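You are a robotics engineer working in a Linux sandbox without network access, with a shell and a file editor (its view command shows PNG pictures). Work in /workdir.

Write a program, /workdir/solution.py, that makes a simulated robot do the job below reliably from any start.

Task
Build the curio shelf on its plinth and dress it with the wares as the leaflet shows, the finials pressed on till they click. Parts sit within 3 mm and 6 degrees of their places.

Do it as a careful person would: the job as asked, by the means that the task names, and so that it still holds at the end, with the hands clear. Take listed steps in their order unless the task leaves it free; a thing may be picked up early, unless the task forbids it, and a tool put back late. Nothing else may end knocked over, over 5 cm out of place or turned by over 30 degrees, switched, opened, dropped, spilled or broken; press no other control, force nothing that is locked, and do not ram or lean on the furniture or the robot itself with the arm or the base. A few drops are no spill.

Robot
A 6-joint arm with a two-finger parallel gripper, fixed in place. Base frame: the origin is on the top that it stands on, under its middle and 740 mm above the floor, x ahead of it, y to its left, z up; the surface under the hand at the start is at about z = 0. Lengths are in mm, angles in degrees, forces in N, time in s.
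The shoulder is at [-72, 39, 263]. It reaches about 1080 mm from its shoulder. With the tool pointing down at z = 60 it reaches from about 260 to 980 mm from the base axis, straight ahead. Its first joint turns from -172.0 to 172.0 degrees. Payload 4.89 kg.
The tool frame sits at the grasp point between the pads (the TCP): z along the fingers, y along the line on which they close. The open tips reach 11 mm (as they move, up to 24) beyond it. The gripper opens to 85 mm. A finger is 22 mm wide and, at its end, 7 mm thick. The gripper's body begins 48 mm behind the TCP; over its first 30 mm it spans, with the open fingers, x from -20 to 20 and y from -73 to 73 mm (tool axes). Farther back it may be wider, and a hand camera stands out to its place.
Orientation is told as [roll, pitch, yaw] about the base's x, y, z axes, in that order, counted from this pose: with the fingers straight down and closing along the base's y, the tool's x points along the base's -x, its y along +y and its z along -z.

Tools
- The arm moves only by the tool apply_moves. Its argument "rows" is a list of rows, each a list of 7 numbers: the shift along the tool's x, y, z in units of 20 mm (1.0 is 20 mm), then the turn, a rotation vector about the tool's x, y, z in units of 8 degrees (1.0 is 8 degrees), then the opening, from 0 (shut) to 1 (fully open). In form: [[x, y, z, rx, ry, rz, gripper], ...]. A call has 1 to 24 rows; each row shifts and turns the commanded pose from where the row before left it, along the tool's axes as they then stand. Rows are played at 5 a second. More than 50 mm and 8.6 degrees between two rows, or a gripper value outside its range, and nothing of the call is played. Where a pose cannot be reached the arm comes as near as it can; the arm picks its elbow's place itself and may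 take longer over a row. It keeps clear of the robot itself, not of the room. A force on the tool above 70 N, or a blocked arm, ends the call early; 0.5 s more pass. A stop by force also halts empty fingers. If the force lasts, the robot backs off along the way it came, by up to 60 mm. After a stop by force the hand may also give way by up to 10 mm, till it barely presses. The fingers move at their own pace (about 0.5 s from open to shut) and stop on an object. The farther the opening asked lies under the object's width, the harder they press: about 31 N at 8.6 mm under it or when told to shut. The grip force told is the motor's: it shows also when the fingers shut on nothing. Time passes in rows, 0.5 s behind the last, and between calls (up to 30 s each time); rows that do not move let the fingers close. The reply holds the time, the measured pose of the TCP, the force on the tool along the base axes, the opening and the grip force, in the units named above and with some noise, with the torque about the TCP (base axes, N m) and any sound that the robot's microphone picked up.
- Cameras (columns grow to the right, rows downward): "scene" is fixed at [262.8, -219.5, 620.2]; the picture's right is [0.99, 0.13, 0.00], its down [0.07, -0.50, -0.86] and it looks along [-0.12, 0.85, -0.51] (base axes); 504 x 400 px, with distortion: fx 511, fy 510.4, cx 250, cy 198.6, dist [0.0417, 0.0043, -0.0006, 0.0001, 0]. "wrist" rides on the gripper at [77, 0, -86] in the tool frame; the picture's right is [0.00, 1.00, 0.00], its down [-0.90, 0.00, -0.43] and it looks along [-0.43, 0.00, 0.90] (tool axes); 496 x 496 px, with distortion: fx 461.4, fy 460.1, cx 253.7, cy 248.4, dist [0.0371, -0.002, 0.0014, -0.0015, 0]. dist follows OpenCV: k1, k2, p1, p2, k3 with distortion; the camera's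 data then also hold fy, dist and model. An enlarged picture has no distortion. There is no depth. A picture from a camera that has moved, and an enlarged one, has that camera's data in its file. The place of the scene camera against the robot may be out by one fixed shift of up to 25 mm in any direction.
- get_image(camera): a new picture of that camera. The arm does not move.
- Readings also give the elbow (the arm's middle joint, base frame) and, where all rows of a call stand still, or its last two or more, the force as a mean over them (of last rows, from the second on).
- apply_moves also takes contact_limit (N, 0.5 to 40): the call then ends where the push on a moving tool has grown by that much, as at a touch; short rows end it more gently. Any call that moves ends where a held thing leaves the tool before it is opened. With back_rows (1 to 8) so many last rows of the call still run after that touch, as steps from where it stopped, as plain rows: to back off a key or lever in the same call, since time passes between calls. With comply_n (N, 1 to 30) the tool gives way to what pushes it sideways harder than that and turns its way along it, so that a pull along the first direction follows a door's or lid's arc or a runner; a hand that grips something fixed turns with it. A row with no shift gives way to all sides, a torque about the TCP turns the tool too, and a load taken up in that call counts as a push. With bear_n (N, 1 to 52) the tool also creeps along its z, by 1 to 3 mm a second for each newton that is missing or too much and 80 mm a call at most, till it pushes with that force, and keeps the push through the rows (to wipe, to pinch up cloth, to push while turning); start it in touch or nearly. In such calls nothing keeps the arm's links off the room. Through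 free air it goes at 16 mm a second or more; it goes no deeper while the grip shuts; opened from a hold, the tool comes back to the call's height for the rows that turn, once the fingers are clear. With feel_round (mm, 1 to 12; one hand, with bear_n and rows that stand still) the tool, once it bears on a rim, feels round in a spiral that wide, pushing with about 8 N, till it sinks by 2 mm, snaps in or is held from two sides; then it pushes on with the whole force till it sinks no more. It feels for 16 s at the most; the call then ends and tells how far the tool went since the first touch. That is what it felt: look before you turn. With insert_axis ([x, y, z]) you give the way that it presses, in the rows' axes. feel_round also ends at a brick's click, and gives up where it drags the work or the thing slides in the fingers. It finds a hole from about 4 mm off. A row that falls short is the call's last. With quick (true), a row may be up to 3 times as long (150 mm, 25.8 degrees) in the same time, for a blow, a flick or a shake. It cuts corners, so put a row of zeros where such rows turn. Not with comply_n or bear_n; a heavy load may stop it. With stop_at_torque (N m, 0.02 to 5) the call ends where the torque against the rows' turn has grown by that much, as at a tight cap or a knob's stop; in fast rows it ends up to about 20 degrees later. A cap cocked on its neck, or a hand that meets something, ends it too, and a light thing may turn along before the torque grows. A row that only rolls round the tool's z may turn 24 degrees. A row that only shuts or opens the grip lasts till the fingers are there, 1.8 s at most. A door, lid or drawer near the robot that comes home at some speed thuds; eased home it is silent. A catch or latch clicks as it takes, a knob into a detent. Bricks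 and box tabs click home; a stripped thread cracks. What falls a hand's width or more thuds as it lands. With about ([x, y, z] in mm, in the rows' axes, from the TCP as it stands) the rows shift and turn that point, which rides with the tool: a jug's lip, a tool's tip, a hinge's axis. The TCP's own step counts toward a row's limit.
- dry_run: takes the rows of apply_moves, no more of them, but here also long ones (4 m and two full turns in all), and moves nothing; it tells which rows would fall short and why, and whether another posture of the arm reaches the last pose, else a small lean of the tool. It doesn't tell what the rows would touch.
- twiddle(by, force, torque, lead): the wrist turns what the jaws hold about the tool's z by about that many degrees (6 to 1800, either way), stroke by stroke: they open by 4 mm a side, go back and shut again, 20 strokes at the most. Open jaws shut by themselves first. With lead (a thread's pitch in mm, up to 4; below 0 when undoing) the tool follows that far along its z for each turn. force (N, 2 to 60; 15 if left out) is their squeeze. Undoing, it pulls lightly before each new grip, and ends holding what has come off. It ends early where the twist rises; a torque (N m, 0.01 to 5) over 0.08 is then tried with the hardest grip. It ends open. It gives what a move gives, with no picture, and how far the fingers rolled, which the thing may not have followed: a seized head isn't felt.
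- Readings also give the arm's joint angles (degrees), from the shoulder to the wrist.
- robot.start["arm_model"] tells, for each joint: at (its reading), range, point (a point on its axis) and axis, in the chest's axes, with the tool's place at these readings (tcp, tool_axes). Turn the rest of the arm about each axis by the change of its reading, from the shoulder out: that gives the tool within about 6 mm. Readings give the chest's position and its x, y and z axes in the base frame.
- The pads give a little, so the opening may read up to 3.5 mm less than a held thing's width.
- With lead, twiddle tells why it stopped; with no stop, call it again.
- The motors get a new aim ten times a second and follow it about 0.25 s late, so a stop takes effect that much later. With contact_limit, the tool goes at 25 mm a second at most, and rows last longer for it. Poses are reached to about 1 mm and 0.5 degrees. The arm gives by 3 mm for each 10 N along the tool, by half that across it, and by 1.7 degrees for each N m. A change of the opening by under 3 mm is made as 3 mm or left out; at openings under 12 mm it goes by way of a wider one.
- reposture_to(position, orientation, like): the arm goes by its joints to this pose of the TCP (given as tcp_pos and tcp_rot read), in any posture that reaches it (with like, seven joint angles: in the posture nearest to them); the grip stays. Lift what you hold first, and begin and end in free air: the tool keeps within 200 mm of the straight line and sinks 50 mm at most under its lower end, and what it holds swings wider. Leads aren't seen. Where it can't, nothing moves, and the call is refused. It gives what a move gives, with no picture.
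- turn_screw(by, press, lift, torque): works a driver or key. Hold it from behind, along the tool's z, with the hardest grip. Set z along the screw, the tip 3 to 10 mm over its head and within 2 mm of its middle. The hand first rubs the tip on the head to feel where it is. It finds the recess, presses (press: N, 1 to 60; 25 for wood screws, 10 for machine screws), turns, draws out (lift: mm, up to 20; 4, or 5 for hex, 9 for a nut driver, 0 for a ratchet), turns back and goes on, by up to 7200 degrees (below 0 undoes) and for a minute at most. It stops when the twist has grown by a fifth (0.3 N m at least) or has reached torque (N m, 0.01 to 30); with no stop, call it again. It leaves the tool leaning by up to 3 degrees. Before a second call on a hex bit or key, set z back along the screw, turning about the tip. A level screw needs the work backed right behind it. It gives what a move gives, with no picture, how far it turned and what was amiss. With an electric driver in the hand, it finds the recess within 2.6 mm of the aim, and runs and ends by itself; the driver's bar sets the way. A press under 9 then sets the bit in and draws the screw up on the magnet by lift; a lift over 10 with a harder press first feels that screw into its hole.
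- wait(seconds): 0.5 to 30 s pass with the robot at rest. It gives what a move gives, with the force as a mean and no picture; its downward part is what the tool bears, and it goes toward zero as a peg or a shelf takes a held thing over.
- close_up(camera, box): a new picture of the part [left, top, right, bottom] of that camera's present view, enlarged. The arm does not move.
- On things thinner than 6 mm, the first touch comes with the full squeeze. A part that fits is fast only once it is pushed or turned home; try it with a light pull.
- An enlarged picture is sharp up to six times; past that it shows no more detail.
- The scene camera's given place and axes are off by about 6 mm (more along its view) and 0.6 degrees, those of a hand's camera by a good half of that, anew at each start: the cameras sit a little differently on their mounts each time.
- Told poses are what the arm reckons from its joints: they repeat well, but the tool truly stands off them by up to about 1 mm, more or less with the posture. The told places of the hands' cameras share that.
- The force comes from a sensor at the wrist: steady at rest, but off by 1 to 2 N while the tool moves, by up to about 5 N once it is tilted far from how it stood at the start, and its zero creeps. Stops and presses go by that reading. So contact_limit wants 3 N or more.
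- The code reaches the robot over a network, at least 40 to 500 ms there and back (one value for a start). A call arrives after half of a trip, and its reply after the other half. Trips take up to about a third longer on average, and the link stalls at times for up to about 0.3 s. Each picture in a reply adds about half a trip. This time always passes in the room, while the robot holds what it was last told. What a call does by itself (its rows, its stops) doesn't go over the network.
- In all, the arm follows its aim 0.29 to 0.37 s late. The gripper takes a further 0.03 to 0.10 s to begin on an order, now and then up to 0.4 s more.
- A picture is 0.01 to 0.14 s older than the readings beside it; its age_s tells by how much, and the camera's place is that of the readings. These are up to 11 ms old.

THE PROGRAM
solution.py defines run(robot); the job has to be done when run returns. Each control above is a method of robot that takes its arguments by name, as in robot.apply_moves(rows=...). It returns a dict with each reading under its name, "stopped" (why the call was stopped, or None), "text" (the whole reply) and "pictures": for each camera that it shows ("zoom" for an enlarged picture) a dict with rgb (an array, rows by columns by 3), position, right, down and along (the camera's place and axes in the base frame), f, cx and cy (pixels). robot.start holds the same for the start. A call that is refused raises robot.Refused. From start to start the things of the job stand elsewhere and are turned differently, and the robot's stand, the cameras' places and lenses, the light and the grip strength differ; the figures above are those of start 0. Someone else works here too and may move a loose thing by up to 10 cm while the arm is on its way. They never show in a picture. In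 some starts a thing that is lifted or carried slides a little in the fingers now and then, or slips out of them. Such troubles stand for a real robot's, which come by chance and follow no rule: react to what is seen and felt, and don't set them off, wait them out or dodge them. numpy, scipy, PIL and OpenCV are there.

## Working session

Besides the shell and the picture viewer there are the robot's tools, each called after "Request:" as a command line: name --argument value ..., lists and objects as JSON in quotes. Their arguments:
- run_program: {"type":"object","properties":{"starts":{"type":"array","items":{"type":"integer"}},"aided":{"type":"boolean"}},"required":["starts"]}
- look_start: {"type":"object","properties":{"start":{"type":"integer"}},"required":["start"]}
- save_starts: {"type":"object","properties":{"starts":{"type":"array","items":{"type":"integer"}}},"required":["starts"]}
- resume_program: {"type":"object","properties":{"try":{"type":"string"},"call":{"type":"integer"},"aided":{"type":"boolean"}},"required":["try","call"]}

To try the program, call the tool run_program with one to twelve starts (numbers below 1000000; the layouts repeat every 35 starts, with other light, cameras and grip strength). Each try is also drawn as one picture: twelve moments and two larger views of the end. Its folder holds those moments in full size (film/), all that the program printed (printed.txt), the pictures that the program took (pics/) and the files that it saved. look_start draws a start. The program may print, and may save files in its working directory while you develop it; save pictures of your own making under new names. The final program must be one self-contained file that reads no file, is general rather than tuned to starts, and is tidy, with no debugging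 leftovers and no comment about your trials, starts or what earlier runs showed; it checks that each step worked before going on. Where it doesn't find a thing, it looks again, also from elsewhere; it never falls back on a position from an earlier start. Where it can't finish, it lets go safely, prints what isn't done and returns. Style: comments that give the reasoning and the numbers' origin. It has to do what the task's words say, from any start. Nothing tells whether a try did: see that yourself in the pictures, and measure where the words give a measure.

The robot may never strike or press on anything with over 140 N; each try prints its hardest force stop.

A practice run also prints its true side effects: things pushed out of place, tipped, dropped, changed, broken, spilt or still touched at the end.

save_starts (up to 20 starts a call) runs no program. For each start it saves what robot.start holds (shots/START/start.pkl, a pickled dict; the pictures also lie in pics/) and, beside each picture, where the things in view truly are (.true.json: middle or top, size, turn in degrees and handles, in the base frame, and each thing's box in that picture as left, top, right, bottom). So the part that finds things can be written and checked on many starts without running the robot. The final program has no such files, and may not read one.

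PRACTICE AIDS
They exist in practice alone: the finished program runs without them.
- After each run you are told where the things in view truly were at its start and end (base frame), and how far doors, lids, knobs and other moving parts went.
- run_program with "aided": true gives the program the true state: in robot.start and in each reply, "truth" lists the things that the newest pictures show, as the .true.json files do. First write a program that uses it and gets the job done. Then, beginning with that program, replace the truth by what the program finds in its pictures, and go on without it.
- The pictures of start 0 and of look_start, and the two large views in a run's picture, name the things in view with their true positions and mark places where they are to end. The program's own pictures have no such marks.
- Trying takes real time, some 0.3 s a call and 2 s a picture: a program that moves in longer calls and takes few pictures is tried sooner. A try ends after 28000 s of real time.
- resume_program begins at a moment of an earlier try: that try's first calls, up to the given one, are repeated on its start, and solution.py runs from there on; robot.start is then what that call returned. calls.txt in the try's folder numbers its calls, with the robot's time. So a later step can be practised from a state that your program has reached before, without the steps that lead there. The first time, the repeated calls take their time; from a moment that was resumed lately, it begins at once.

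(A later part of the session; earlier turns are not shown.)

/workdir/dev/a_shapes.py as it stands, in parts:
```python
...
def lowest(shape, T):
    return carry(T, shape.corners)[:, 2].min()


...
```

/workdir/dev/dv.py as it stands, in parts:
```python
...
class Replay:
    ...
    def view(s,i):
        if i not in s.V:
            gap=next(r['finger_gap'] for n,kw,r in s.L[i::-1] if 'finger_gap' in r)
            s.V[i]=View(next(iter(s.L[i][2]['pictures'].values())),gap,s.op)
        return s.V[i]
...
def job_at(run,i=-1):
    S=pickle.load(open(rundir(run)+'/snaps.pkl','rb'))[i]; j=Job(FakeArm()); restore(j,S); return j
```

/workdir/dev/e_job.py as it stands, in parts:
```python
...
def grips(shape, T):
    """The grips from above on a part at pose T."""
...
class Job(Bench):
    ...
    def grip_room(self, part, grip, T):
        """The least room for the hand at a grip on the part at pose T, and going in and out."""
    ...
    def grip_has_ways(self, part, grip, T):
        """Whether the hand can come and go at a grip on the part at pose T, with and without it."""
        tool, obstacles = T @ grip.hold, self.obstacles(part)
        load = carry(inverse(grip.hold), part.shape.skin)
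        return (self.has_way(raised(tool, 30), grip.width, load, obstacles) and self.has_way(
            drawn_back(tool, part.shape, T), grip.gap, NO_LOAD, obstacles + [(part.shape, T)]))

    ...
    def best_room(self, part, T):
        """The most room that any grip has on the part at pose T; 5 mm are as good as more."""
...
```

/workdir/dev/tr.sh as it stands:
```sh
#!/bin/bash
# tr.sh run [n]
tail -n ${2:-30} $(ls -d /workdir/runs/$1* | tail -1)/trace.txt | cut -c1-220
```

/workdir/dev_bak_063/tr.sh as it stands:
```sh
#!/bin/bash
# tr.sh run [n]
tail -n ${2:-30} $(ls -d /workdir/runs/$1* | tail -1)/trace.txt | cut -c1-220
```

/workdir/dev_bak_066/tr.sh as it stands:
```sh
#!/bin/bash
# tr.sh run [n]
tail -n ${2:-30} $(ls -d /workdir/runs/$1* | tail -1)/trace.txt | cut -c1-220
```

Request:
run_program --starts '[184,185,186,187,188,189,190,191,192,193,194,195]' --aided true

```text
start 184: the program ran to its end; ended at 2123 s after 1089 calls; force stops 0; side effects: none; picture: runs/067_start184/film.png
truly, at the start (base frame, mm): shelf plinth middle [270.0, -604.0, 11.0], turned -100.0 degrees; medium upright middle [393.0, -309.0, 48.0], turned -95.0 degrees; medium upright middle [388.0, -373.0, 48.0], turned -95.0 degrees; tallest upright middle [399.0, -245.0, 73.0], turned -95.0 degrees; short upright middle [385.0, -405.0, 38.0], turned -95.0 degrees; tall upright middle [396.0, -277.0, 63.0], turned -95.0 degrees; short upright middle [391.0, -341.0, 38.0], turned -95.0 degrees; long shelf board middle [498.0, -898.0, 5.0], turned -8.0 degrees; short shelf board middle [316.0, -951.0, 5.0], turned -166.0 degrees; top shelf board middle [407.0, -682.0, 9.0], turned -89.0 degrees; show cup middle [70.0, -482.0, 14.0], turned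 -6.0 degrees; show cup middle [142.0, -278.0, 14.0], turned 19.0 degrees; show cup middle [223.0, -372.0, 14.0], turned -118.0 degrees; bud vase middle [243.0, -227.0, 40.0], turned 28.0 degrees; show teapot middle [126.0, -714.0, 25.0], turned -15.0 degrees; show teapot lid middle [207.0, -823.0, 14.0], turned -118.0 degrees
truly, at the end (base frame, mm): shelf plinth middle [270.0, -604.0, 11.0], turned -100.0 degrees; medium upright middle [291.0, -486.0, 52.0], turned 80.0 degrees; medium upright middle [270.0, -605.0, 52.0], turned -100.0 degrees; tallest upright middle [249.0, -723.0, 77.0], turned -100.0 degrees; short upright middle [262.0, -656.0, 162.0], turned -100.0 degrees; tall upright middle [287.0, -514.0, 137.0], turned -100.0 degrees; short upright middle [267.0, -628.0, 112.0], turned -100.0 degrees; long shelf board middle [279.0, -557.0, 87.0], turned -100.0 degrees; short shelf board middle [258.0, -676.0, 137.0], turned -101.0 degrees; top shelf board middle [275.0, -585.0, 191.0], turned -100.0 degrees; show cup middle [279.0, -562.0, 103.0], turned -25.0 degrees; show cup middle [255.0, -691.0, 153.0], turned 40.0 degrees; bud vase middle [259.0, -667.0, 59.0], turned -56.0 degrees; show teapot middle [275.0, -579.0, 214.0], turned -100.0 degrees; show teapot lid middle [275.0, -585.0, 243.0], turned -139.0 degrees; brass finial middle [259.0, -673.0, 204.0], turned 76.0 degrees
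Trying again: test drop left medium upright.
Trying again: test drop red cup.
Trying again: test drop vase.
Trying again: test drop tall upright.
Trying again: the left finial isn't where it was.
Trying again: there is no clear way for the arm.
Trying again: there is no clear way for the arm.
The shelf is built and dressed.
calls 1090 real 1738 cpu 333

start 185: the program ran to its end; ended at 996 s after 691 calls; force stops 0; side effects: none; picture: runs/067_start185/film.png
truly, at the start (base frame, mm): shelf plinth middle [322.0, 490.0, 11.0], turned 101.0 degrees; medium upright middle [-66.0, 476.0, 48.0], turned 27.0 degrees; medium upright middle [-9.0, 505.0, 48.0], turned 27.0 degrees; tallest upright middle [-123.0, 446.0, 73.0], turned 27.0 degrees; short upright middle [19.0, 520.0, 38.0], turned 27.0 degrees; tall upright middle [-95.0, 461.0, 63.0], turned 27.0 degrees; short upright middle [-38.0, 490.0, 38.0], turned 27.0 degrees; long shelf board middle [355.0, 851.0, 5.0], turned 40.0 degrees; short shelf board middle [238.0, 872.0, 5.0], turned 43.0 degrees; top shelf board middle [97.0, 678.0, 9.0], turned 40.0 degrees; show cup middle [148.0, 582.0, 14.0], turned -131.0 degrees; show cup middle [107.0, 432.0, 14.0], turned -51.0 degrees; show cup middle [51.0, 378.0, 14.0], turned -97.0 degrees; bud vase middle [121.0, 319.0, 40.0], turned -169.0 degrees; show teapot middle [554.0, 707.0, 25.0], turned -149.0 degrees; show teapot lid middle [460.0, 664.0, 14.0], turned 40.0 degrees
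truly, at the end (base frame, mm): shelf plinth middle [322.0, 490.0, 11.0], turned 101.0 degrees; medium upright middle [346.0, 373.0, 52.0], turned -78.0 degrees; medium upright middle [323.0, 490.0, 52.0], turned 101.0 degrees; tallest upright middle [299.0, 608.0, 77.0], turned 102.0 degrees; short upright middle [312.0, 540.0, 162.0], turned 102.0 degrees; tall upright middle [341.0, 401.0, 137.0], turned -79.0 degrees; short upright middle [318.0, 514.0, 112.0], turned 101.0 degrees; long shelf board middle [332.0, 443.0, 87.0], turned 101.0 degrees; short shelf board middle [308.0, 561.0, 137.0], turned 101.0 degrees; top shelf board middle [391.0, 484.0, 21.0], turned 101.0 degrees; show cup middle [334.0, 432.0, 33.0], turned -130.0 degrees; show cup middle [332.0, 447.0, 103.0], turned 164.0 degrees; show cup middle [305.0, 576.0, 153.0], turned 101.0 degrees; bud vase middle [310.0, 551.0, 59.0], turned -147.0 degrees; show teapot middle [554.0, 707.0, 25.0], turned -149.0 degrees; show teapot lid middle [460.0, 664.0, 14.0], turned 40.0 degrees
Trying again: test drop long board.
Trying again: test drop tall upright.
Trying again: test drop blue cup.
Trying again: test drop top board.
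Stopping: there is no way to take the top board.
Not in place: top board, left finial, right finial, teapot, lid.
calls 692 real 1088 cpu 208

start 186: the program ran to its end; ended at 1824 s after 1013 calls; force stops 0; side effects: none; picture: runs/067_start186/film.png
truly, at the start (base frame, mm): shelf plinth middle [260.0, -580.0, 11.0], turned -90.0 degrees; medium upright middle [384.0, -337.0, 48.0], turned -82.0 degrees; medium upright middle [394.0, -400.0, 48.0], turned -82.0 degrees; tallest upright middle [375.0, -274.0, 73.0], turned -82.0 degrees; short upright middle [398.0, -432.0, 38.0], turned -82.0 degrees; tall upright middle [380.0, -305.0, 63.0], turned -82.0 degrees; short upright middle [389.0, -369.0, 38.0], turned -82.0 degrees; long shelf board middle [389.0, -835.0, 5.0], turned -87.0 degrees; short shelf board middle [521.0, -873.0, 5.0], turned 66.0 degrees; top shelf board middle [389.0, -603.0, 9.0], turned -91.0 degrees; show cup middle [72.0, -599.0, 14.0], turned 141.0 degrees; show cup middle [495.0, -275.0, 14.0], turned 103.0 degrees; show cup middle [140.0, -516.0, 14.0], turned -121.0 degrees; bud vase middle [276.0, -344.0, 40.0], turned -14.0 degrees; show teapot middle [64.0, -811.0, 25.0], turned 10.0 degrees; show teapot lid middle [201.0, -901.0, 14.0], turned -65.0 degrees
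truly, at the end (base frame, mm): shelf plinth middle [260.0, -580.0, 11.0], turned -90.0 degrees; medium upright middle [260.0, -460.0, 52.0], turned -90.0 degrees; medium upright middle [260.0, -580.0, 52.0], turned -90.0 degrees; tallest upright middle [260.0, -700.0, 77.0], turned -90.0 degrees; short upright middle [260.0, -632.0, 162.0], turned -90.0 degrees; tall upright middle [260.0, -488.0, 137.0], turned -90.0 degrees; short upright middle [260.0, -604.0, 112.0], turned -90.0 degrees; long shelf board middle [260.0, -532.0, 87.0], turned -90.0 degrees; short shelf board middle [260.0, -653.0, 137.0], turned -90.0 degrees; top shelf board middle [260.0, -560.0, 191.0], turned -90.0 degrees; show cup middle [259.0, -668.0, 153.0], turned 169.0 degrees; show teapot middle [260.0, -554.0, 214.0], turned -91.0 degrees; show teapot lid middle [260.0, -561.0, 243.0], turned -55.0 degrees; brass finial middle [260.0, -470.0, 204.0], turned -142.0 degrees; brass finial middle [260.0, -650.0, 204.0], turned 136.0 degrees
Trying again: test drop right finial.
Trying again: test drop left medium upright.
Trying again: the red cup doesn't seem to sit well.
Trying again: test drop vase.
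Trying again: test drop upper short upright.
Trying again: test drop lid.
The shelf is built and dressed.
calls 1014 real 1746 cpu 382

start 187: the program ran to its end; ended at 2225 s after 1248 calls; force stops 0; side effects: none; picture: runs/067_start187/film.png
truly, at the start (base frame, mm): shelf plinth middle [255.0, -613.0, 11.0], turned -96.0 degrees; medium upright middle [404.0, -309.0, 48.0], turned -78.0 degrees; medium upright middle [418.0, -371.0, 48.0], turned -78.0 degrees; tallest upright middle [391.0, -246.0, 73.0], turned -78.0 degrees; short upright middle [424.0, -403.0, 38.0], turned -78.0 degrees; tall upright middle [398.0, -277.0, 63.0], turned -78.0 degrees; short upright middle [411.0, -340.0, 38.0], turned -78.0 degrees; long shelf board middle [270.0, -823.0, 5.0], turned -172.0 degrees; short shelf board middle [511.0, -862.0, 5.0], turned 7.0 degrees; top shelf board middle [379.0, -593.0, 9.0], turned -102.0 degrees; show cup middle [125.0, -490.0, 14.0], turned -29.0 degrees; show cup middle [119.0, -577.0, 14.0], turned -109.0 degrees; show cup middle [191.0, -411.0, 14.0], turned -99.0 degrees; bud vase middle [239.0, -330.0, 40.0], turned 2.0 degrees; show teapot middle [100.0, -679.0, 25.0], turned -32.0 degrees; show teapot lid middle [69.0, -774.0, 14.0], turned -27.0 degrees
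truly, at the end (base frame, mm): shelf plinth middle [254.0, -613.0, 11.0], turned -96.0 degrees; medium upright middle [266.0, -494.0, 52.0], turned 84.0 degrees; medium upright middle [254.0, -614.0, 52.0], turned -96.0 degrees; tallest upright middle [242.0, -733.0, 77.0], turned -96.0 degrees; short upright middle [247.0, -666.0, 162.0], turned -95.0 degrees; tall upright middle [263.0, -523.0, 137.0], turned -96.0 degrees; short upright middle [251.0, -638.0, 112.0], turned -95.0 degrees; long shelf board middle [258.0, -566.0, 87.0], turned -96.0 degrees; short shelf board middle [246.0, -687.0, 137.0], turned -95.0 degrees; top shelf board middle [255.0, -595.0, 191.0], turned -96.0 degrees; show cup middle [258.0, -569.0, 103.0], turned 56.0 degrees; show cup middle [244.0, -701.0, 153.0], turned 67.0 degrees; bud vase middle [247.0, -676.0, 59.0], turned 5.0 degrees; show teapot middle [100.0, -679.0, 25.0], turned -32.0 degrees; show teapot lid middle [69.0, -774.0, 14.0], turned -27.0 degrees; brass finial middle [264.0, -505.0, 204.0], turned 69.0 degrees
Trying again: test drop short board.
Trying again: the fingers met something on their way to the short board.
Trying again: test drop left finial.
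Trying again: the left finial slipped out of the fingers.
Trying again: the left finial slipped out of the fingers.
Trying again: test drop right finial.
Stopping: the right finial is not to be seen.
Not in place: right finial, teapot, lid.
calls 1249 real 1856 cpu 378

start 188: the program ran to its end; ended at 477 s after 257 calls; force stops 0; side effects: none; picture: runs/067_start188/film.png
truly, at the start (base frame, mm): shelf plinth middle [110.0, -572.0, 11.0], turned -88.0 degrees; medium upright middle [389.0, -359.0, 48.0], turned -117.0 degrees; medium upright middle [360.0, -416.0, 48.0], turned -117.0 degrees; tallest upright middle [418.0, -301.0, 73.0], turned -117.0 degrees; short upright middle [346.0, -444.0, 38.0], turned -117.0 degrees; tall upright middle [404.0, -330.0, 63.0], turned -117.0 degrees; short upright middle [375.0, -387.0, 38.0], turned -117.0 degrees; long shelf board middle [370.0, -875.0, 5.0], turned -90.0 degrees; short shelf board middle [450.0, -850.0, 5.0], turned -90.0 degrees; top shelf board middle [358.0, -681.0, 9.0], turned 148.0 degrees; show cup middle [234.0, -424.0, 14.0], turned -136.0 degrees; show cup middle [153.0, -338.0, 14.0], turned 117.0 degrees; show cup middle [252.0, -325.0, 14.0], turned -128.0 degrees; bud vase middle [223.0, -542.0, 40.0], turned -64.0 degrees; show teapot middle [138.0, -823.0, 25.0], turned 49.0 degrees; show teapot lid middle [291.0, -824.0, 14.0], turned 112.0 degrees
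truly, at the end (base frame, mm): shelf plinth middle [110.0, -572.0, 11.0], turned -88.0 degrees; medium upright middle [105.0, -452.0, 52.0], turned -87.0 degrees; medium upright middle [110.0, -573.0, 52.0], turned -88.0 degrees; tallest upright middle [457.0, -443.0, 29.0], turned -153.0 degrees; short upright middle [346.0, -444.0, 38.0], turned -117.0 degrees; tall upright middle [404.0, -330.0, 63.0], turned -117.0 degrees; short upright middle [375.0, -387.0, 38.0], turned -117.0 degrees; long shelf board middle [370.0, -875.0, 5.0], turned -90.0 degrees; short shelf board middle [450.0, -850.0, 5.0], turned -90.0 degrees; top shelf board middle [358.0, -681.0, 9.0], turned 148.0 degrees; show cup middle [240.0, -421.0, 14.0], turned -137.0 degrees; show cup middle [153.0, -338.0, 14.0], turned 117.0 degrees; show cup middle [252.0, -325.0, 14.0], turned -128.0 degrees; bud vase middle [223.0, -542.0, 40.0], turned -64.0 degrees; show teapot middle [138.0, -823.0, 25.0], turned 49.0 degrees; show teapot lid middle [291.0, -824.0, 14.0], turned 112.0 degrees
Trying again: test drop left medium upright.
Trying again: test drop tallest upright.
Stopping: there is no way to take the tallest upright.
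Not in place: tallest upright, red cup, vase, long board, tall upright, white cup, lower short upright, short board, upper short upright, blue cup, top board, left finial, right finial, teapot, lid.
calls 258 real 669 cpu 124

start 189: the program ran to its end; ended at 1192 s after 688 calls; force stops 0; side effects: none; picture: runs/067_start189/film.png
truly, at the start (base frame, mm): shelf plinth middle [140.0, -652.0, 11.0], turned 8.0 degrees; medium upright middle [325.0, -280.0, 48.0], turned -86.0 degrees; medium upright middle [330.0, -344.0, 48.0], turned -86.0 degrees; tallest upright middle [321.0, -216.0, 73.0], turned -86.0 degrees; short upright middle [332.0, -376.0, 38.0], turned -86.0 degrees; tall upright middle [323.0, -248.0, 63.0], turned -86.0 degrees; short upright middle [328.0, -312.0, 38.0], turned -86.0 degrees; long shelf board middle [354.0, -765.0, 5.0], turned -87.0 degrees; short shelf board middle [463.0, -865.0, 5.0], turned 111.0 degrees; top shelf board middle [405.0, -542.0, 9.0], turned -90.0 degrees; show cup middle [146.0, -534.0, 14.0], turned -90.0 degrees; show cup middle [21.0, -409.0, 14.0], turned 66.0 degrees; show cup middle [266.0, -505.0, 14.0], turned 171.0 degrees; bud vase middle [196.0, -307.0, 40.0], turned -118.0 degrees; show teapot middle [251.0, -761.0, 25.0], turned 179.0 degrees; show teapot lid middle [99.0, -830.0, 14.0], turned -146.0 degrees
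truly, at the end (base frame, mm): shelf plinth middle [140.0, -652.0, 11.0], turned 8.0 degrees; medium upright middle [20.0, -669.0, 52.0], turned 8.0 degrees; medium upright middle [139.0, -652.0, 52.0], turned -172.0 degrees; tallest upright middle [258.0, -635.0, 77.0], turned -172.0 degrees; short upright middle [190.0, -645.0, 162.0], turned -172.0 degrees; tall upright middle [48.0, -664.0, 137.0], turned -172.0 degrees; short upright middle [163.0, -649.0, 112.0], turned -173.0 degrees; long shelf board middle [92.0, -659.0, 87.0], turned 8.0 degrees; short shelf board middle [211.0, -642.0, 137.0], turned 8.0 degrees; top shelf board middle [119.0, -654.0, 191.0], turned -172.0 degrees; show cup middle [79.0, -661.0, 33.0], turned -141.0 degrees; show cup middle [95.0, -659.0, 103.0], turned 75.0 degrees; show cup middle [226.0, -640.0, 153.0], turned 60.0 degrees; bud vase middle [203.0, -643.0, 59.0], turned 175.0 degrees; show teapot middle [251.0, -761.0, 25.0], turned 179.0 degrees; show teapot lid middle [99.0, -830.0, 14.0], turned -146.0 degrees
Trying again: test drop vase.
Trying again: test drop lower short upright.
Trying again: there is no clear way for the arm.
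Trying again: test drop left finial.
Stopping: there is no way to take the left finial.
Not in place: left finial, right finial, teapot, lid.
calls 689 real 1357 cpu 265

start 190: the program ran to its end; ended at 1563 s after 860 calls; force stops 0; side effects: none; picture: runs/067_start190/film.png
truly, at the start (base frame, mm): shelf plinth middle [528.0, -139.0, 11.0], turned -50.0 degrees; medium upright middle [368.0, 99.0, 48.0], turned -27.0 degrees; medium upright middle [425.0, 70.0, 48.0], turned -27.0 degrees; tallest upright middle [311.0, 129.0, 73.0], turned -27.0 degrees; short upright middle [453.0, 55.0, 38.0], turned -27.0 degrees; tall upright middle [339.0, 114.0, 63.0], turned -27.0 degrees; short upright middle [396.0, 85.0, 38.0], turned -27.0 degrees; long shelf board middle [770.0, -304.0, 5.0], turned -61.0 degrees; short shelf board middle [850.0, -169.0, 5.0], turned 30.0 degrees; top shelf board middle [620.0, -76.0, 9.0], turned -40.0 degrees; show cup middle [330.0, -158.0, 14.0], turned 15.0 degrees; show cup middle [342.0, -11.0, 14.0], turned 132.0 degrees; show cup middle [492.0, -240.0, 14.0], turned -45.0 degrees; bud vase middle [404.0, -237.0, 40.0], turned -141.0 degrees; show teapot middle [582.0, -375.0, 25.0], turned -120.0 degrees; show teapot lid middle [727.0, -473.0, 14.0], turned -111.0 degrees
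truly, at the end (base frame, mm): shelf plinth middle [528.0, -139.0, 11.0], turned -50.0 degrees; medium upright middle [452.0, -46.0, 52.0], turned 130.0 degrees; medium upright middle [528.0, -138.0, 52.0], turned -51.0 degrees; tallest upright middle [604.0, -231.0, 77.0], turned -50.0 degrees; short upright middle [561.0, -177.0, 162.0], turned -50.0 degrees; tall upright middle [470.0, -67.0, 137.0], turned -50.0 degrees; short upright middle [544.0, -156.0, 112.0], turned -50.0 degrees; long shelf board middle [498.0, -101.0, 87.0], turned -50.0 degrees; short shelf board middle [574.0, -194.0, 137.0], turned -51.0 degrees; top shelf board middle [515.0, -122.0, 191.0], turned -51.0 degrees; show cup middle [489.0, -91.0, 33.0], turned 45.0 degrees; show cup middle [500.0, -104.0, 103.0], turned 142.0 degrees; show cup middle [583.0, -205.0, 153.0], turned -136.0 degrees; bud vase middle [567.0, -187.0, 59.0], turned -121.0 degrees; show teapot middle [511.0, -117.0, 214.0], turned -51.0 degrees; show teapot lid middle [515.0, -123.0, 243.0], turned -113.0 degrees
Trying again: test drop red cup.
Trying again: test drop blue cup.
Trying again: test drop left finial.
Trying again: test drop right finial.
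The shelf is built and dressed.
calls 861 real 1541 cpu 281

start 191: the program ran to its end; ended at 1964 s after 1047 calls; force stops 0; side effects: none; picture: runs/067_start191/film.png
truly, at the start (base frame, mm): shelf plinth middle [260.0, -530.0, 11.0], turned -90.0 degrees; medium upright middle [389.0, -238.0, 48.0], turned -98.0 degrees; medium upright middle [379.0, -301.0, 48.0], turned -98.0 degrees; tallest upright middle [398.0, -174.0, 73.0], turned -98.0 degrees; short upright middle [374.0, -333.0, 38.0], turned -98.0 degrees; tall upright middle [393.0, -206.0, 63.0], turned -98.0 degrees; short upright middle [384.0, -269.0, 38.0], turned -98.0 degrees; long shelf board middle [370.0, -775.0, 5.0], turned -90.0 degrees; short shelf board middle [557.0, -777.0, 5.0], turned -171.0 degrees; top shelf board middle [387.0, -551.0, 9.0], turned -94.0 degrees; show cup middle [131.0, -324.0, 14.0], turned 14.0 degrees; show cup middle [136.0, -465.0, 14.0], turned 78.0 degrees; bud vase middle [235.0, -297.0, 40.0], turned 94.0 degrees; show teapot middle [216.0, -909.0, 25.0], turned -167.0 degrees; show teapot lid middle [287.0, -820.0, 14.0], turned 177.0 degrees; brass finial middle [404.0, -918.0, 8.0], turned 172.0 degrees
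truly, at the end (base frame, mm): shelf plinth middle [260.0, -530.0, 11.0], turned -90.0 degrees; medium upright middle [260.0, -410.0, 52.0], turned 90.0 degrees; medium upright middle [260.0, -530.0, 52.0], turned -90.0 degrees; tallest upright middle [260.0, -650.0, 77.0], turned -90.0 degrees; short upright middle [260.0, -582.0, 162.0], turned -90.0 degrees; tall upright middle [261.0, -438.0, 137.0], turned -90.0 degrees; short upright middle [260.0, -554.0, 112.0], turned -90.0 degrees; long shelf board middle [260.0, -482.0, 87.0], turned -90.0 degrees; short shelf board middle [260.0, -603.0, 137.0], turned -90.0 degrees; top shelf board middle [261.0, -509.0, 191.0], turned -90.0 degrees; show cup middle [260.0, -470.0, 33.0], turned 40.0 degrees; show cup middle [260.0, -486.0, 103.0], turned 174.0 degrees; show cup middle [259.0, -617.0, 153.0], turned 93.0 degrees; bud vase middle [260.0, -592.0, 59.0], turned 104.0 degrees; show teapot middle [260.0, -503.0, 214.0], turned -90.0 degrees; show teapot lid middle [260.0, -510.0, 243.0], turned -171.0 degrees
Trying again: test drop left finial.
Trying again: test drop red cup.
Trying again: test drop short board.
Trying again: the top board slipped out of the fingers.
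Trying again: test drop right finial.
The shelf is built and dressed.
calls 1048 real 1802 cpu 362

start 192: the program ran to its end; ended at 1841 s after 855 calls; force stops 0; side effects: none; picture: runs/067_start192/film.png
truly, at the start (base frame, mm): shelf plinth middle [264.0, -589.0, 11.0], turned -92.0 degrees; medium upright middle [404.0, -343.0, 48.0], turned -80.0 degrees; medium upright middle [415.0, -406.0, 48.0], turned -80.0 degrees; tallest upright middle [393.0, -280.0, 73.0], turned -80.0 degrees; short upright middle [421.0, -437.0, 38.0], turned -80.0 degrees; tall upright middle [398.0, -312.0, 63.0], turned -80.0 degrees; short upright middle [410.0, -375.0, 38.0], turned -80.0 degrees; long shelf board middle [333.0, -881.0, 5.0], turned -92.0 degrees; short shelf board middle [438.0, -806.0, 5.0], turned -88.0 degrees; top shelf board middle [426.0, -600.0, 9.0], turned -84.0 degrees; show cup middle [136.0, -455.0, 14.0], turned 82.0 degrees; show cup middle [273.0, -308.0, 14.0], turned 53.0 degrees; bud vase middle [15.0, -417.0, 40.0], turned 158.0 degrees; show teapot lid middle [135.0, -808.0, 14.0], turned 128.0 degrees; brass finial middle [355.0, -610.0, 8.0], turned -127.0 degrees; cup coaster middle [360.0, -152.0, 32.0], turned -90.0 degrees
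truly, at the end (base frame, mm): shelf plinth middle [264.0, -589.0, 11.0], turned -92.0 degrees; medium upright middle [267.0, -469.0, 52.0], turned 89.0 degrees; medium upright middle [264.0, -589.0, 52.0], turned -91.0 degrees; tallest upright middle [261.0, -709.0, 77.0], turned -92.0 degrees; short upright middle [263.0, -641.0, 162.0], turned -91.0 degrees; tall upright middle [266.0, -497.0, 137.0], turned -91.0 degrees; short upright middle [263.0, -613.0, 112.0], turned -91.0 degrees; long shelf board middle [265.0, -541.0, 87.0], turned -91.0 degrees; short shelf board middle [263.0, -662.0, 137.0], turned -91.0 degrees; top shelf board middle [264.0, -569.0, 191.0], turned -91.0 degrees; show cup middle [265.0, -530.0, 33.0], turned -15.0 degrees; show cup middle [265.0, -545.0, 103.0], turned -74.0 degrees; show cup middle [262.0, -678.0, 153.0], turned -17.0 degrees; bud vase middle [262.0, -652.0, 59.0], turned -95.0 degrees; show teapot middle [264.0, -562.0, 214.0], turned -91.0 degrees; show teapot lid middle [263.0, -570.0, 243.0], turned 139.0 degrees
Trying again: test drop red cup.
Trying again: test drop white cup.
Trying again: the left finial isn't where it was.
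Trying again: test drop right finial.
Trying again: test drop lid.
The shelf is built and dressed.
calls 856 real 1573 cpu 279

start 193: the program ran to its end; ended at 592 s after 333 calls; force stops 0; side effects: none; picture: runs/067_start193/film.png
truly, at the start (base frame, mm): shelf plinth middle [146.0, -458.0, 11.0], turned -1.0 degrees; medium upright middle [409.0, -295.0, 48.0], turned -74.0 degrees; medium upright middle [426.0, -357.0, 48.0], turned -74.0 degrees; tallest upright middle [391.0, -234.0, 73.0], turned -74.0 degrees; short upright middle [435.0, -388.0, 38.0], turned -74.0 degrees; tall upright middle [400.0, -265.0, 63.0], turned -74.0 degrees; short upright middle [417.0, -326.0, 38.0], turned -74.0 degrees; long shelf board middle [257.0, -826.0, 5.0], turned 97.0 degrees; short shelf board middle [376.0, -809.0, 5.0], turned -125.0 degrees; top shelf board middle [368.0, -563.0, 9.0], turned -90.0 degrees; show cup middle [279.0, -235.0, 14.0], turned -142.0 degrees; show cup middle [141.0, -267.0, 14.0], turned 105.0 degrees; show cup middle [126.0, -350.0, 14.0], turned -107.0 degrees; bud vase middle [291.0, -322.0, 40.0], turned 111.0 degrees; show teapot middle [81.0, -753.0, 25.0], turned -22.0 degrees; show teapot lid middle [372.0, -924.0, 14.0], turned -173.0 degrees
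truly, at the end (base frame, mm): shelf plinth middle [146.0, -458.0, 11.0], turned -1.0 degrees; medium upright middle [26.0, -456.0, 52.0], turned -1.0 degrees; medium upright middle [146.0, -458.0, 52.0], turned 178.0 degrees; tallest upright middle [265.0, -460.0, 77.0], turned -1.0 degrees; short upright middle [435.0, -388.0, 38.0], turned -74.0 degrees; tall upright middle [400.0, -265.0, 63.0], turned -74.0 degrees; short upright middle [417.0, -326.0, 38.0], turned -74.0 degrees; long shelf board middle [101.0, -399.0, 30.0], turned -1.0 degrees; short shelf board middle [376.0, -809.0, 5.0], turned -125.0 degrees; top shelf board middle [368.0, -563.0, 9.0], turned -90.0 degrees; show cup middle [87.0, -457.0, 33.0], turned 136.0 degrees; show cup middle [141.0, -267.0, 14.0], turned 105.0 degrees; show cup middle [126.0, -351.0, 15.0], turned -107.0 degrees; bud vase middle [208.0, -460.0, 59.0], turned 168.0 degrees; show teapot middle [81.0, -753.0, 25.0], turned -22.0 degrees; show teapot lid middle [372.0, -924.0, 14.0], turned -173.0 degrees
Trying again: test drop long board.
Stopping: there is no way to take the long board.
Not in place: long board, tall upright, white cup, lower short upright, short board, upper short upright, blue cup, top board, left finial, right finial, teapot, lid.
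calls 334 real 754 cpu 158

start 194: the program ran to its end; ended at 1892 s after 1015 calls; force stops 0; side effects: none; picture: runs/067_start194/film.png
truly, at the start (base frame, mm): shelf plinth middle [191.0, 588.0, 11.0], turned 46.0 degrees; medium upright middle [-76.0, 472.0, 48.0], turned 44.0 degrees; medium upright middle [-30.0, 516.0, 48.0], turned 44.0 degrees; tallest upright middle [-123.0, 428.0, 73.0], turned 44.0 degrees; short upright middle [-7.0, 538.0, 38.0], turned 44.0 degrees; tall upright middle [-100.0, 450.0, 63.0], turned 44.0 degrees; short upright middle [-53.0, 494.0, 38.0], turned 44.0 degrees; long shelf board middle [364.0, 874.0, 5.0], turned 40.0 degrees; short shelf board middle [296.0, 974.0, 5.0], turned 136.0 degrees; top shelf board middle [114.0, 669.0, 9.0], turned 38.0 degrees; show cup middle [165.0, 290.0, 14.0], turned 70.0 degrees; show cup middle [373.0, 441.0, 14.0], turned -12.0 degrees; show cup middle [26.0, 426.0, 14.0], turned 35.0 degrees; bud vase middle [-32.0, 358.0, 40.0], turned 7.0 degrees; show teapot middle [385.0, 711.0, 25.0], turned -20.0 degrees; show teapot lid middle [332.0, 608.0, 14.0], turned 26.0 degrees
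truly, at the end (base frame, mm): shelf plinth middle [191.0, 588.0, 11.0], turned 46.0 degrees; medium upright middle [108.0, 501.0, 52.0], turned -134.0 degrees; medium upright middle [191.0, 588.0, 52.0], turned 46.0 degrees; tallest upright middle [274.0, 674.0, 77.0], turned 46.0 degrees; short upright middle [227.0, 626.0, 162.0], turned 46.0 degrees; tall upright middle [127.0, 522.0, 137.0], turned 46.0 degrees; short upright middle [207.0, 605.0, 112.0], turned 46.0 degrees; long shelf board middle [158.0, 554.0, 87.0], turned 46.0 degrees; short shelf board middle [241.0, 641.0, 137.0], turned 46.0 degrees; top shelf board middle [177.0, 574.0, 191.0], turned 46.0 degrees; show cup middle [149.0, 545.0, 33.0], turned 93.0 degrees; show cup middle [160.0, 557.0, 103.0], turned 155.0 degrees; show cup middle [252.0, 652.0, 153.0], turned 84.0 degrees; bud vase middle [234.0, 633.0, 59.0], turned -25.0 degrees; show teapot middle [173.0, 569.0, 214.0], turned 46.0 degrees; show teapot lid middle [177.0, 573.0, 243.0], turned -9.0 degrees
Trying again: test drop long board.
Trying again: test drop blue cup.
Trying again: the blue cup doesn't seem to sit well.
Trying again: test drop right finial.
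Trying again: test drop lid.
The shelf is built and dressed.
calls 1016 real 1593 cpu 288

start 195: the program ran to its end; ended at 351 s after 203 calls; force stops 0; side effects: none; picture: runs/067_start195/film.png
truly, at the start (base frame, mm): shelf plinth middle [256.0, 624.0, 11.0], turned 36.0 degrees; medium upright middle [-27.0, 510.0, 48.0], turned 46.0 degrees; medium upright middle [17.0, 556.0, 48.0], turned 46.0 degrees; tallest upright middle [-71.0, 464.0, 73.0], turned 46.0 degrees; short upright middle [39.0, 579.0, 38.0], turned 46.0 degrees; tall upright middle [-49.0, 487.0, 63.0], turned 46.0 degrees; short upright middle [-5.0, 533.0, 38.0], turned 46.0 degrees; long shelf board middle [322.0, 845.0, 5.0], turned 45.0 degrees; short shelf board middle [247.0, 884.0, 5.0], turned 45.0 degrees; top shelf board middle [153.0, 687.0, 9.0], turned 41.0 degrees; show cup middle [283.0, 481.0, 14.0], turned 171.0 degrees; show cup middle [-101.0, 555.0, 14.0], turned 78.0 degrees; show cup middle [225.0, 409.0, 14.0], turned -43.0 degrees; bud vase middle [79.0, 473.0, 40.0], turned -180.0 degrees; show teapot middle [436.0, 837.0, 25.0], turned -138.0 degrees; show teapot lid middle [372.0, 587.0, 14.0], turned 67.0 degrees
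truly, at the end (base frame, mm): shelf plinth middle [256.0, 624.0, 11.0], turned 36.0 degrees; medium upright middle [159.0, 554.0, 52.0], turned -144.0 degrees; medium upright middle [256.0, 624.0, 52.0], turned 35.0 degrees; tallest upright middle [76.0, 552.0, 29.0], turned 131.0 degrees; short upright middle [39.0, 579.0, 38.0], turned 46.0 degrees; tall upright middle [-49.0, 487.0, 63.0], turned 46.0 degrees; short upright middle [-5.0, 533.0, 38.0], turned 46.0 degrees; long shelf board middle [322.0, 845.0, 5.0], turned 45.0 degrees; short shelf board middle [247.0, 884.0, 5.0], turned 45.0 degrees; top shelf board middle [153.0, 688.0, 9.0], turned 41.0 degrees; show cup middle [283.0, 481.0, 14.0], turned 171.0 degrees; show cup middle [-101.0, 555.0, 14.0], turned 78.0 degrees; show cup middle [225.0, 409.0, 14.0], turned -43.0 degrees; bud vase middle [148.0, 433.0, 40.0], turned 166.0 degrees; show teapot middle [436.0, 837.0, 25.0], turned -138.0 degrees; show teapot lid middle [372.0, 587.0, 14.0], turned 67.0 degrees
Trying again: test drop tallest upright.
Stopping: there is no way to take the tallest upright.
Not in place: tallest upright, red cup, vase, long board, tall upright, white cup, lower short upright, short board, upper short upright, blue cup, top board, left finial, right finial, teapot, lid.
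calls 204 real 507 cpu 87
```

```bash
cd /workdir/dev; for s in 185 187 188 189 193 195; do ./tr.sh 067_start$s 2000 >/dev/null 2>&1; echo "--- $s"; grep -E "==|DROP|near|FOUND|UPSET|TROUBLE|STOP|AGAIN" ../runs/067_start$s/trace.txt | tail -7 | cut -c1-170; done; cat t73.py
```

```text
--- 185
[634] DROP (test) top board [384.9  481.47 210.44]
[634] TROUBLE test drop top board 
[647] near top board [384.94 481.46 219.44] 4
[659] FOUND top board [390.35 482.75  21.03] [-0.   -0.44  0.9 ] 0.89
[671] AGAIN white cup True [-0.21  0.64 -0.69 -0.23  0.04 -0.  ] [np.float64(0.976662457262186)]
[686] AGAIN blue cup True [-0.23 -0.17 -1.25 -0.17 -0.2   0.  ] [np.float64(0.9503719178407182)]
[689] STOP 
--- 187
[1112] near right finial [510.02  44.23  11.5 ] 4
[1124] near right finial [277.68  46.01   7.5 ] 4
[1149] near right finial [ 339.07 -637.29  262.43] 4
[1209] near right finial [283.96  71.45   7.5 ] 4
[1233] near right finial [521.48  43.59  11.5 ] 4
[1245] near right finial [273.86  46.2    7.5 ] 4
[1245] STOP 
--- 188
[199] == tallest upright put_home [ 417.96 -301.72   18.  ] [ 115.01 -692.76   21.55] [-0. 90. 60.] [ 0. 90. -9.]
[211] DROP (test) tallest upright [ 373.31 -434.35  172.35]
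[211] TROUBLE test drop tallest upright 
[224] near tallest upright [ 372.98 -434.87  227.35] 4
[236] FOUND tallest upright [ 456.97 -443.34   29.48] [ 0.  1. -0.] 0.95
[236] == left finial put_aside [ 186.24 -697.3     7.48] [ 219.86 -722.53    0.  ] [  9. 125. 105.] [20. 39. 65.]
[255] STOP 
--- 189
[617] TROUBLE there is no clear way for the arm 
[631] == left finial put_home [ 125.66 -374.54   -0.02] [  30.79 -666.32  191.34] [-0. 90. -1.] [ 0. 90. 59.]
[644] DROP (test) left finial [  30.48 -666.94  202.62]
[644] TROUBLE test drop left finial 
[673] near left finial [  30.5  -666.97  214.12] 4
[685] FOUND left finial [  30.96 -666.73  199.67] [ 0.    0.01 -1.  ] 0.91
[685] STOP 
--- 193
[282] DROP (test) long board [  97.04 -396.29  111.01]
[282] TROUBLE test drop long board 
[295] near long board [  97.03 -396.31  116.01] 4
[307] FOUND long board [  99.62 -397.7    29.93] [-0.    0.09  1.  ] 0.96
[319] AGAIN red cup True [ 0.37 -0.42 -1.74 -0.32 -0.09  0.  ] [np.float64(0.9899969146711759)]
[331] AGAIN vase True [ 0.52 -0.09 -0.83  0.22  0.04  0.  ] [np.float64(0.8403030211447937)]
[331] STOP 
--- 195
[141] == tallest upright put_home [-73.27 463.81  18.  ] [352.72 695.45  21.71] [-0. 90. 44.] [-0. 90. 21.]
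[152] DROP (test) tallest upright [ 29.88 566.3  172.29]
[152] TROUBLE test drop tallest upright 
[165] near tallest upright [ 30.19 566.7  227.28] 4
[177] FOUND tallest upright [ 75.77 552.31  28.93] [-0. -1. -0.] 0.95
[201] FOUND vase [147.6  434.3   39.69] [-0.  0.  1.] 0.76
[201] STOP 
from dv import *
# plan view of a snapshot
j=job_at(sys.argv[1],int(sys.argv[2])); im=np.full((900,900,3),255,np.uint8); c=j.parts[13].pose[:2,3] if len(sys.argv)<4 else np.array(eval(sys.argv[3])); k=1.4
px=lambda P:np.int32(np.c_[(P[:,0]-c[0])*k+450,450-(P[:,1]-c[1])*k])
cv2.polylines(im,[px(j.outline)],True,(0,0,0),1)
for s,T in j.things():
    for so in s.solids: cv2.polylines(im,[cv2.convexHull(px(carry(T,so)))],True,(0,0,200),1)
for C,T in j.clutter:
    for so in C.solids: cv2.polylines(im,[px(so[::2])],True,(200,100,0),1)
cv2.imwrite('../v/a.png',im)
for p in j.parts: print(p.name,None if p.pose is None else (p.pose[:3,3],round(np.linalg.norm(p.pose[:2,3]-WAIST[:2]))),p.done) if not p.done else 0
```

```bash
cd /workdir/dev; cat > t97.py <<'E'
from dv import *
ims=[]
for s,c in ((185,659),(188,236),(193,307),(195,177),(189,685)):
    R=Replay(f'067_start{s}')
    cs=[i for i,(n,k,r) in enumerate(R.L) if n in('get_image','close_up') and i<=c]
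    ims.append(np.vstack([cv2.resize(R.view(i).rgb[...,::-1],(330,330)) for i in (cs[-5],cs[-3],cs[-2])]))
cv2.imwrite('../v/a.png',np.hstack(ims))
E
OMP_NUM_THREADS=1 python3 t97.py
```

```text
(no output)
```

View /workdir/v/a.png

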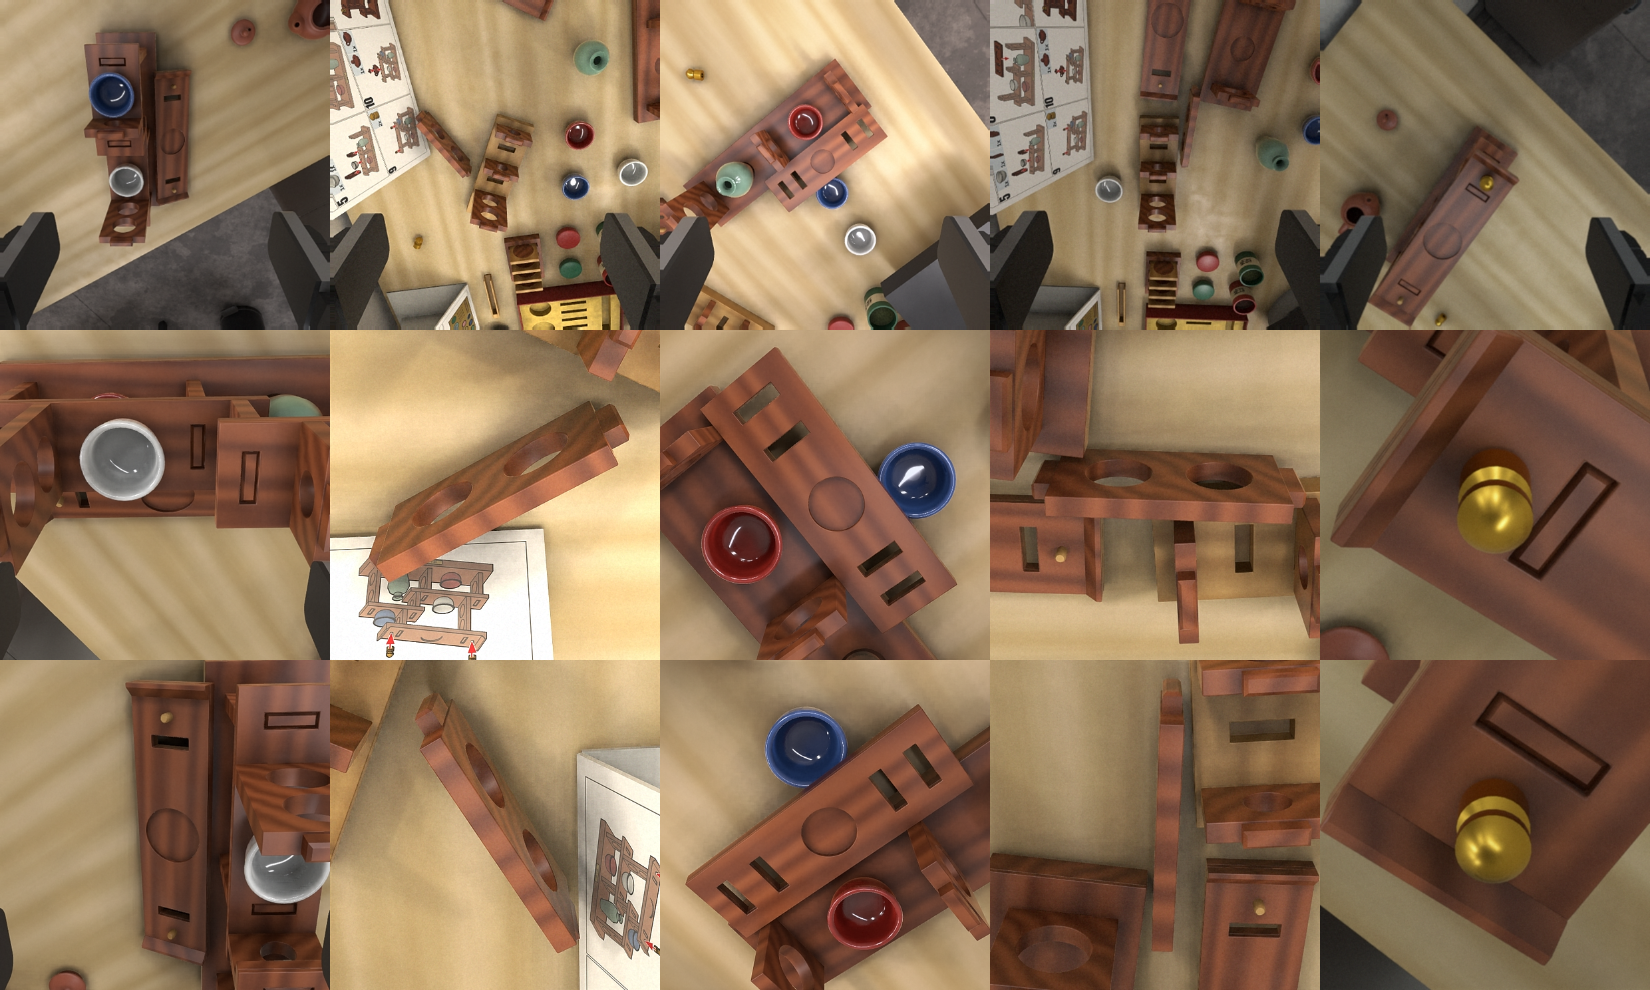

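```bash
cd /workdir/dev; grep -A32 "^\[685\] close" ../runs/067_start189/trace.txt | cut -c1-140 | head -24; cat > t96.py <<'E'
from dv import *
import collections
for s,name in ((188,'tallest upright'),(195,'tallest upright'),(185,'top board'),(193,'long board')):
    j=job_at(f'067_start{s}',-1)
    p=[p for p in j.parts if p.name==name][0]
    print(s,'in plinth frame',(inverse(j.plinth.pose)@p.pose)[:3].round(2).tolist(),'lowest',lowest(p.shape,p.pose))
    G=list(grips(p.shape,p.pose))
    rooms=[j.grip_room(p,g,p.pose) for g in G]
    print(len(G),sorted([round(float(r),1) for r in rooms])[-8:], 'best_room',j.best_room(p,p.pose))
    for g,r in zip(G,rooms):
        if r>2: print('   ',round(g.cost),g.width,g.gap,g.hold[:3,3].round(),g.hold[:3,2].round(2),round(r,1),j.grip_has_ways(p,g,p.pose))
E
OMP_NUM_THREADS=1 python3 t96.py | cut -c1-220 | head -70
```

```text
[685] close left finial [  31.03 -666.98  199.56] 4
[685]   anyhow [  30.96 -666.73  199.67] [ 0.  0. -1.] 0.90 0.93922126 472.74 True
[685]   anyhow [  30.9  -666.83  204.69] [0.01 0.01 1.  ] 0.99 0.9647039 317.97 True
[685]   anyhow [  31.08 -666.65  204.31] [-0.01 -0.    1.  ] 1.00 0.9664487 316.65 True
[685]   anyhow [  30.96 -666.73  199.67] [ 0.    0.01 -1.  ] 0.91 0.94220424 472.98 True
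[685]   anyhow [  31.2  -666.64  204.7 ] [-0.03 -0.01  1.  ] 1.00 0.9563293 317.83 True
[685] FOUND left finial [  30.96 -666.73  199.67] [ 0.    0.01 -1.  ] 0.91
[685] STOP 
188 in plinth frame [[0.42, 0.0, -0.91, -65.44], [-0.91, 0.0, -0.42, 374.98], [0.0, 1.0, 0.0, 28.73]] lowest -0.06463431436898759
116 [10.0, 10.0, 10.0, 10.0, 10.0, 10.0, 10.0, 10.0] best_room 5
    15 10 26 [ 0. -1. 95.] [-0.   -0.91  0.41] 4.8 True
    30 10 18 [ 0. -1. 95.] [-0.   -0.91  0.41] 6.9 True
    15 10 26 [ 0. 16. 97.] [-0.   -0.98  0.21] 5.4 True
    30 10 18 [ 0. 16. 97.] [-0.   -0.98  0.21] 5.1 True
    15 10 26 [ 0. 15. 93.] [-0.   -0.91  0.41] 8.4 True
    30 10 18 [ 0. 15. 93.] [-0.   -0.91  0.41] 8.4 True
    15 10 26 [-0. 13. 91.] [-0.   -0.81  0.59] 9.0 True
    30 10 18 [-0. 13. 91.] [-0.   -0.81  0.59] 10 True
    15 10 26 [ -0.  35. 100.] [-0. -1.  0.] 10 True
    30 10 18 [ -0.  35. 100.] [-0. -1.  0.] 10 True
    15 10 26 [-0. 35. 97.] [-0.   -0.98  0.21] 10 True
    30 10 18 [-0. 35. 97.] [-0.   -0.98  0.21] 10 True
    15 10 26 [ -0.  35. 103.] [ 0.   -0.98 -0.21] 6.8 True
    30 10 18 [ -0.  35. 103.] [ 0.   -0.98 -0.21] 6.8 True
    15 10 26 [ 0. 34. 93.] [-0.   -0.91  0.41] 10 True
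    30 10 18 [ 0. 34. 93.] [-0.   -0.91  0.41] 10 True
    15 10 26 [ 0. 32. 91.] [-0.   -0.81  0.59] 10 True
    30 10 18 [ 0. 32. 91.] [-0.   -0.81  0.59] 10 True
    15 10 26 [ 0. 30. 89.] [-0.   -0.71  0.71] 10.0 True
    30 10 18 [ 0. 30. 89.] [-0.   -0.71  0.71] 10.0 True
195 in plinth frame [[-0.09, 0.0, -1.0, -133.31], [1.0, -0.0, -0.09, 52.63], [-0.0, -1.0, 0.0, 29.18]] lowest 3.552713678800501e-15
116 [8.8, 8.8, 8.8, 8.8, 10.0, 10.0, 10.0, 10.0] best_room 5
    15 10 26 [  0. -35. 100.] [-0.  1. -0.] 10 True
    30 10 18 [  0. -35. 100.] [-0.  1. -0.] 10 True
    15 10 26 [  0. -35.  97.] [-0.    0.98  0.21] 8.8 True
    30 10 18 [  0. -35.  97.] [-0.    0.98  0.21] 8.8 True
    15 10 26 [  0. -35. 103.] [-0.    0.98 -0.21] 6.6 True
    30 10 18 [  0. -35. 103.] [-0.    0.98 -0.21] 6.3 True
    15 10 26 [  0. -35. 100.] [-0.  1. -0.] 10 True
    30 10 18 [  0. -35. 100.] [-0.  1. -0.] 10 True
    15 10 26 [  0. -35. 103.] [-0.    0.98 -0.21] 6.6 True
    30 10 18 [  0. -35. 103.] [-0.    0.98 -0.21] 6.3 True
    15 10 26 [  0. -35.  97.] [-0.    0.98  0.21] 8.8 True
    30 10 18 [  0. -35.  97.] [-0.    0.98  0.21] 8.8 True
    15 10 26 [  0. -16. 100.] [-0.  1. -0.] 2.2 True
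    30 10 18 [  0. -16. 100.] [-0.  1. -0.] 3.1 True
    15 10 26 [  0. -16. 100.] [-0.  1. -0.] 2.2 True
    30 10 18 [  0. -16. 100.] [-0.  1. -0.] 3.1 True
185 in plinth frame [[-1.0, -0.0, 0.0, -19.87], [0.0, -0.9, -0.43, -61.04], [0.0, -0.43, 0.9, 12.74]] lowest -0.23777141722849038
836 [-inf, -inf, -inf, -inf, -inf, -inf, -inf, -inf] best_room 0
193 in plinth frame [[1.0, 0.01, -0.0, -45.45], [-0.01, 1.0, -0.09, 59.27], [0.0, 0.09, 1.0, 24.62]] lowest 22.403882540994452
880 [1.0, 1.0, 1.0, 1.0, 1.0, 1.0, 1.0, 1.0] best_room 0
```

```bash
cd /workdir/dev; grep -E "DROP|near|FOUND|close" ../runs/067_start187/trace.txt | tail -22 | cut -c1-150; cat > t96.py <<'E'
from dv import *
R=Replay('067_start187')
last=None
for i,(n,kw,r) in enumerate(R.L):
    if i>900:
        f=[(t['centre']) for t in r.get('truth') or [] if 'finial' in t['name']]
        if f and f!=last: print(i,f); last=f
E
OMP_NUM_THREADS=1 python3 t96.py | tail -12; grep -n "^PLINTH\|^TOP_BOARD\|^LONG_BOARD\|^SHORT_BOARD\|^RACK =\|def board\|def upright" -A4 a_shapes.py | head -60
```

```text
[802] near left finial [ 462.19 -532.87  134.1 ] 4
[814] close left finial [ 443.91 -501.94    7.08] 4
[814] FOUND left finial [ 443.92 -502.11    7.82] [ 0.92 -0.39 -0.01] 0.95
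[845] DROP left finial stopped in row 24: the held thing left the tool; the commanded pose is now the measured one 0.00 [ 247.15 -330.89  171.53]
[858] near left finial [ 247.21 -330.9   183.03] 4
[870] close left finial [ 229.41 -313.04    7.69] 4
[870] FOUND left finial [ 229.06 -312.9     7.73] [-0.9  -0.44 -0.01] 0.94
[918] DROP left finial stopped in row 7: the held thing left the tool; the commanded pose is now the measured one 0.00 [ 246.84 -330.48   30.22]
[931] near left finial [ 246.84 -330.48   41.72] 4
[943] close left finial [ 231.18 -312.22    7.89] 4
[943] FOUND left finial [ 231.4  -312.34    7.86] [ 0.6 -0.8 -0. ] 0.95
[1027] DROP (test) right finial [ 334.3  -626.83  262.41]
[1040] near right finial [ 339.07 -637.29  262.43] 4
[1100] near right finial [285.    65.14   7.5 ] 4
[1112] near right finial [510.02  44.23  11.5 ] 4
[1124] near right finial [277.68  46.01   7.5 ] 4
[1136] close right finial [331.08 212.08  10.85] 4
[1149] near right finial [ 339.07 -637.29  262.43] 4
[1209] near right finial [283.96  71.45   7.5 ] 4
[1221] close right finial [328.19 206.28   7.9 ] 4
[1233] near right finial [521.48  43.59  11.5 ] 4
[1245] near right finial [273.86  46.2    7.5 ] 4
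247:def upright(height, windows, radius):
248-    """Origin in the middle of the lower shoulder; a chamfered 9 mm tenon at either end."""
249-    def tenon(shoulder, way):
250-        return np.vstack([block((-4, 4), (-14, 14), (shoulder, shoulder + 7.5 * way)),
251-                          block((-2.5, 2.5), (-12.5, 12.5), (shoulder + 9 * way,))])
--
258:def board(length, slots, recess_x, recess_radius=17, extras=()):
259-    """Origin in the middle of the underside."""
260-    rims = [slot(x, 10) for x in slots] + [slot(x, 0, -Z) for x in slots]
261-    body = block((-length / 2, length / 2), (-29, 29), (0, 10))
262-    return Shape("wood", [body, *extras], rims + [recess(recess_x, 10, recess_radius)])
--
275:PLINTH = Shape("wood", [block((-145, 145), (-42, 42), (1.3, 22))],
276-               [slot(x, 22) for x in (-120, 0, 120)] + [recess(x, 22, 17) for x in (-60, 62)])
277-NAME_PLATE = block(np.arange(-18, 19, 4), (-42,), (8, 11, 14))      # on the front, at -y
278-SHORT, MEDIUM = upright(40, [20], 12), upright(60, [30], 18.5)
279-TALL, TALLEST = upright(90, [25, 65], 16), upright(110, [30.7, 79.3], 16.2)
280:LONG_BOARD = board(180, (-72, -44, 48, 72), 4)
281:SHORT_BOARD = board(130, (-49, -21, 47), 15)
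282:TOP_BOARD = board(224, (-72, 72), 0, 22.5, [solid * (side, 1, 1) for side in (-1, 1) for solid in (
283-    np.vstack([block((102.5, 112), (-29, 29), (10,)), block((109, 112), (-29, 29), (18,))]),
284-    turned((3, 10), (3, 9 + PIN_HEIGHT), (2, 10 + PIN_HEIGHT)) + PIN_X * X)])
285-RED_CUP, WHITE_CUP, BLUE_CUP = cup("red"), cup("white"), cup("blue")
286-VASE = Shape("celadon", [
--
310:RACK = Shape("pine", [block((-96, 96), (-33, 33), (0, 18))])
311-FULL_RACK = joined(list(zip(RACK_ORDER, RACK_PLACES)))
312-
313-BOARDS = (LONG_BOARD, SHORT_BOARD, TOP_BOARD)
314-UPRIGHTS = (SHORT, MEDIUM, TALL, TALLEST)
```

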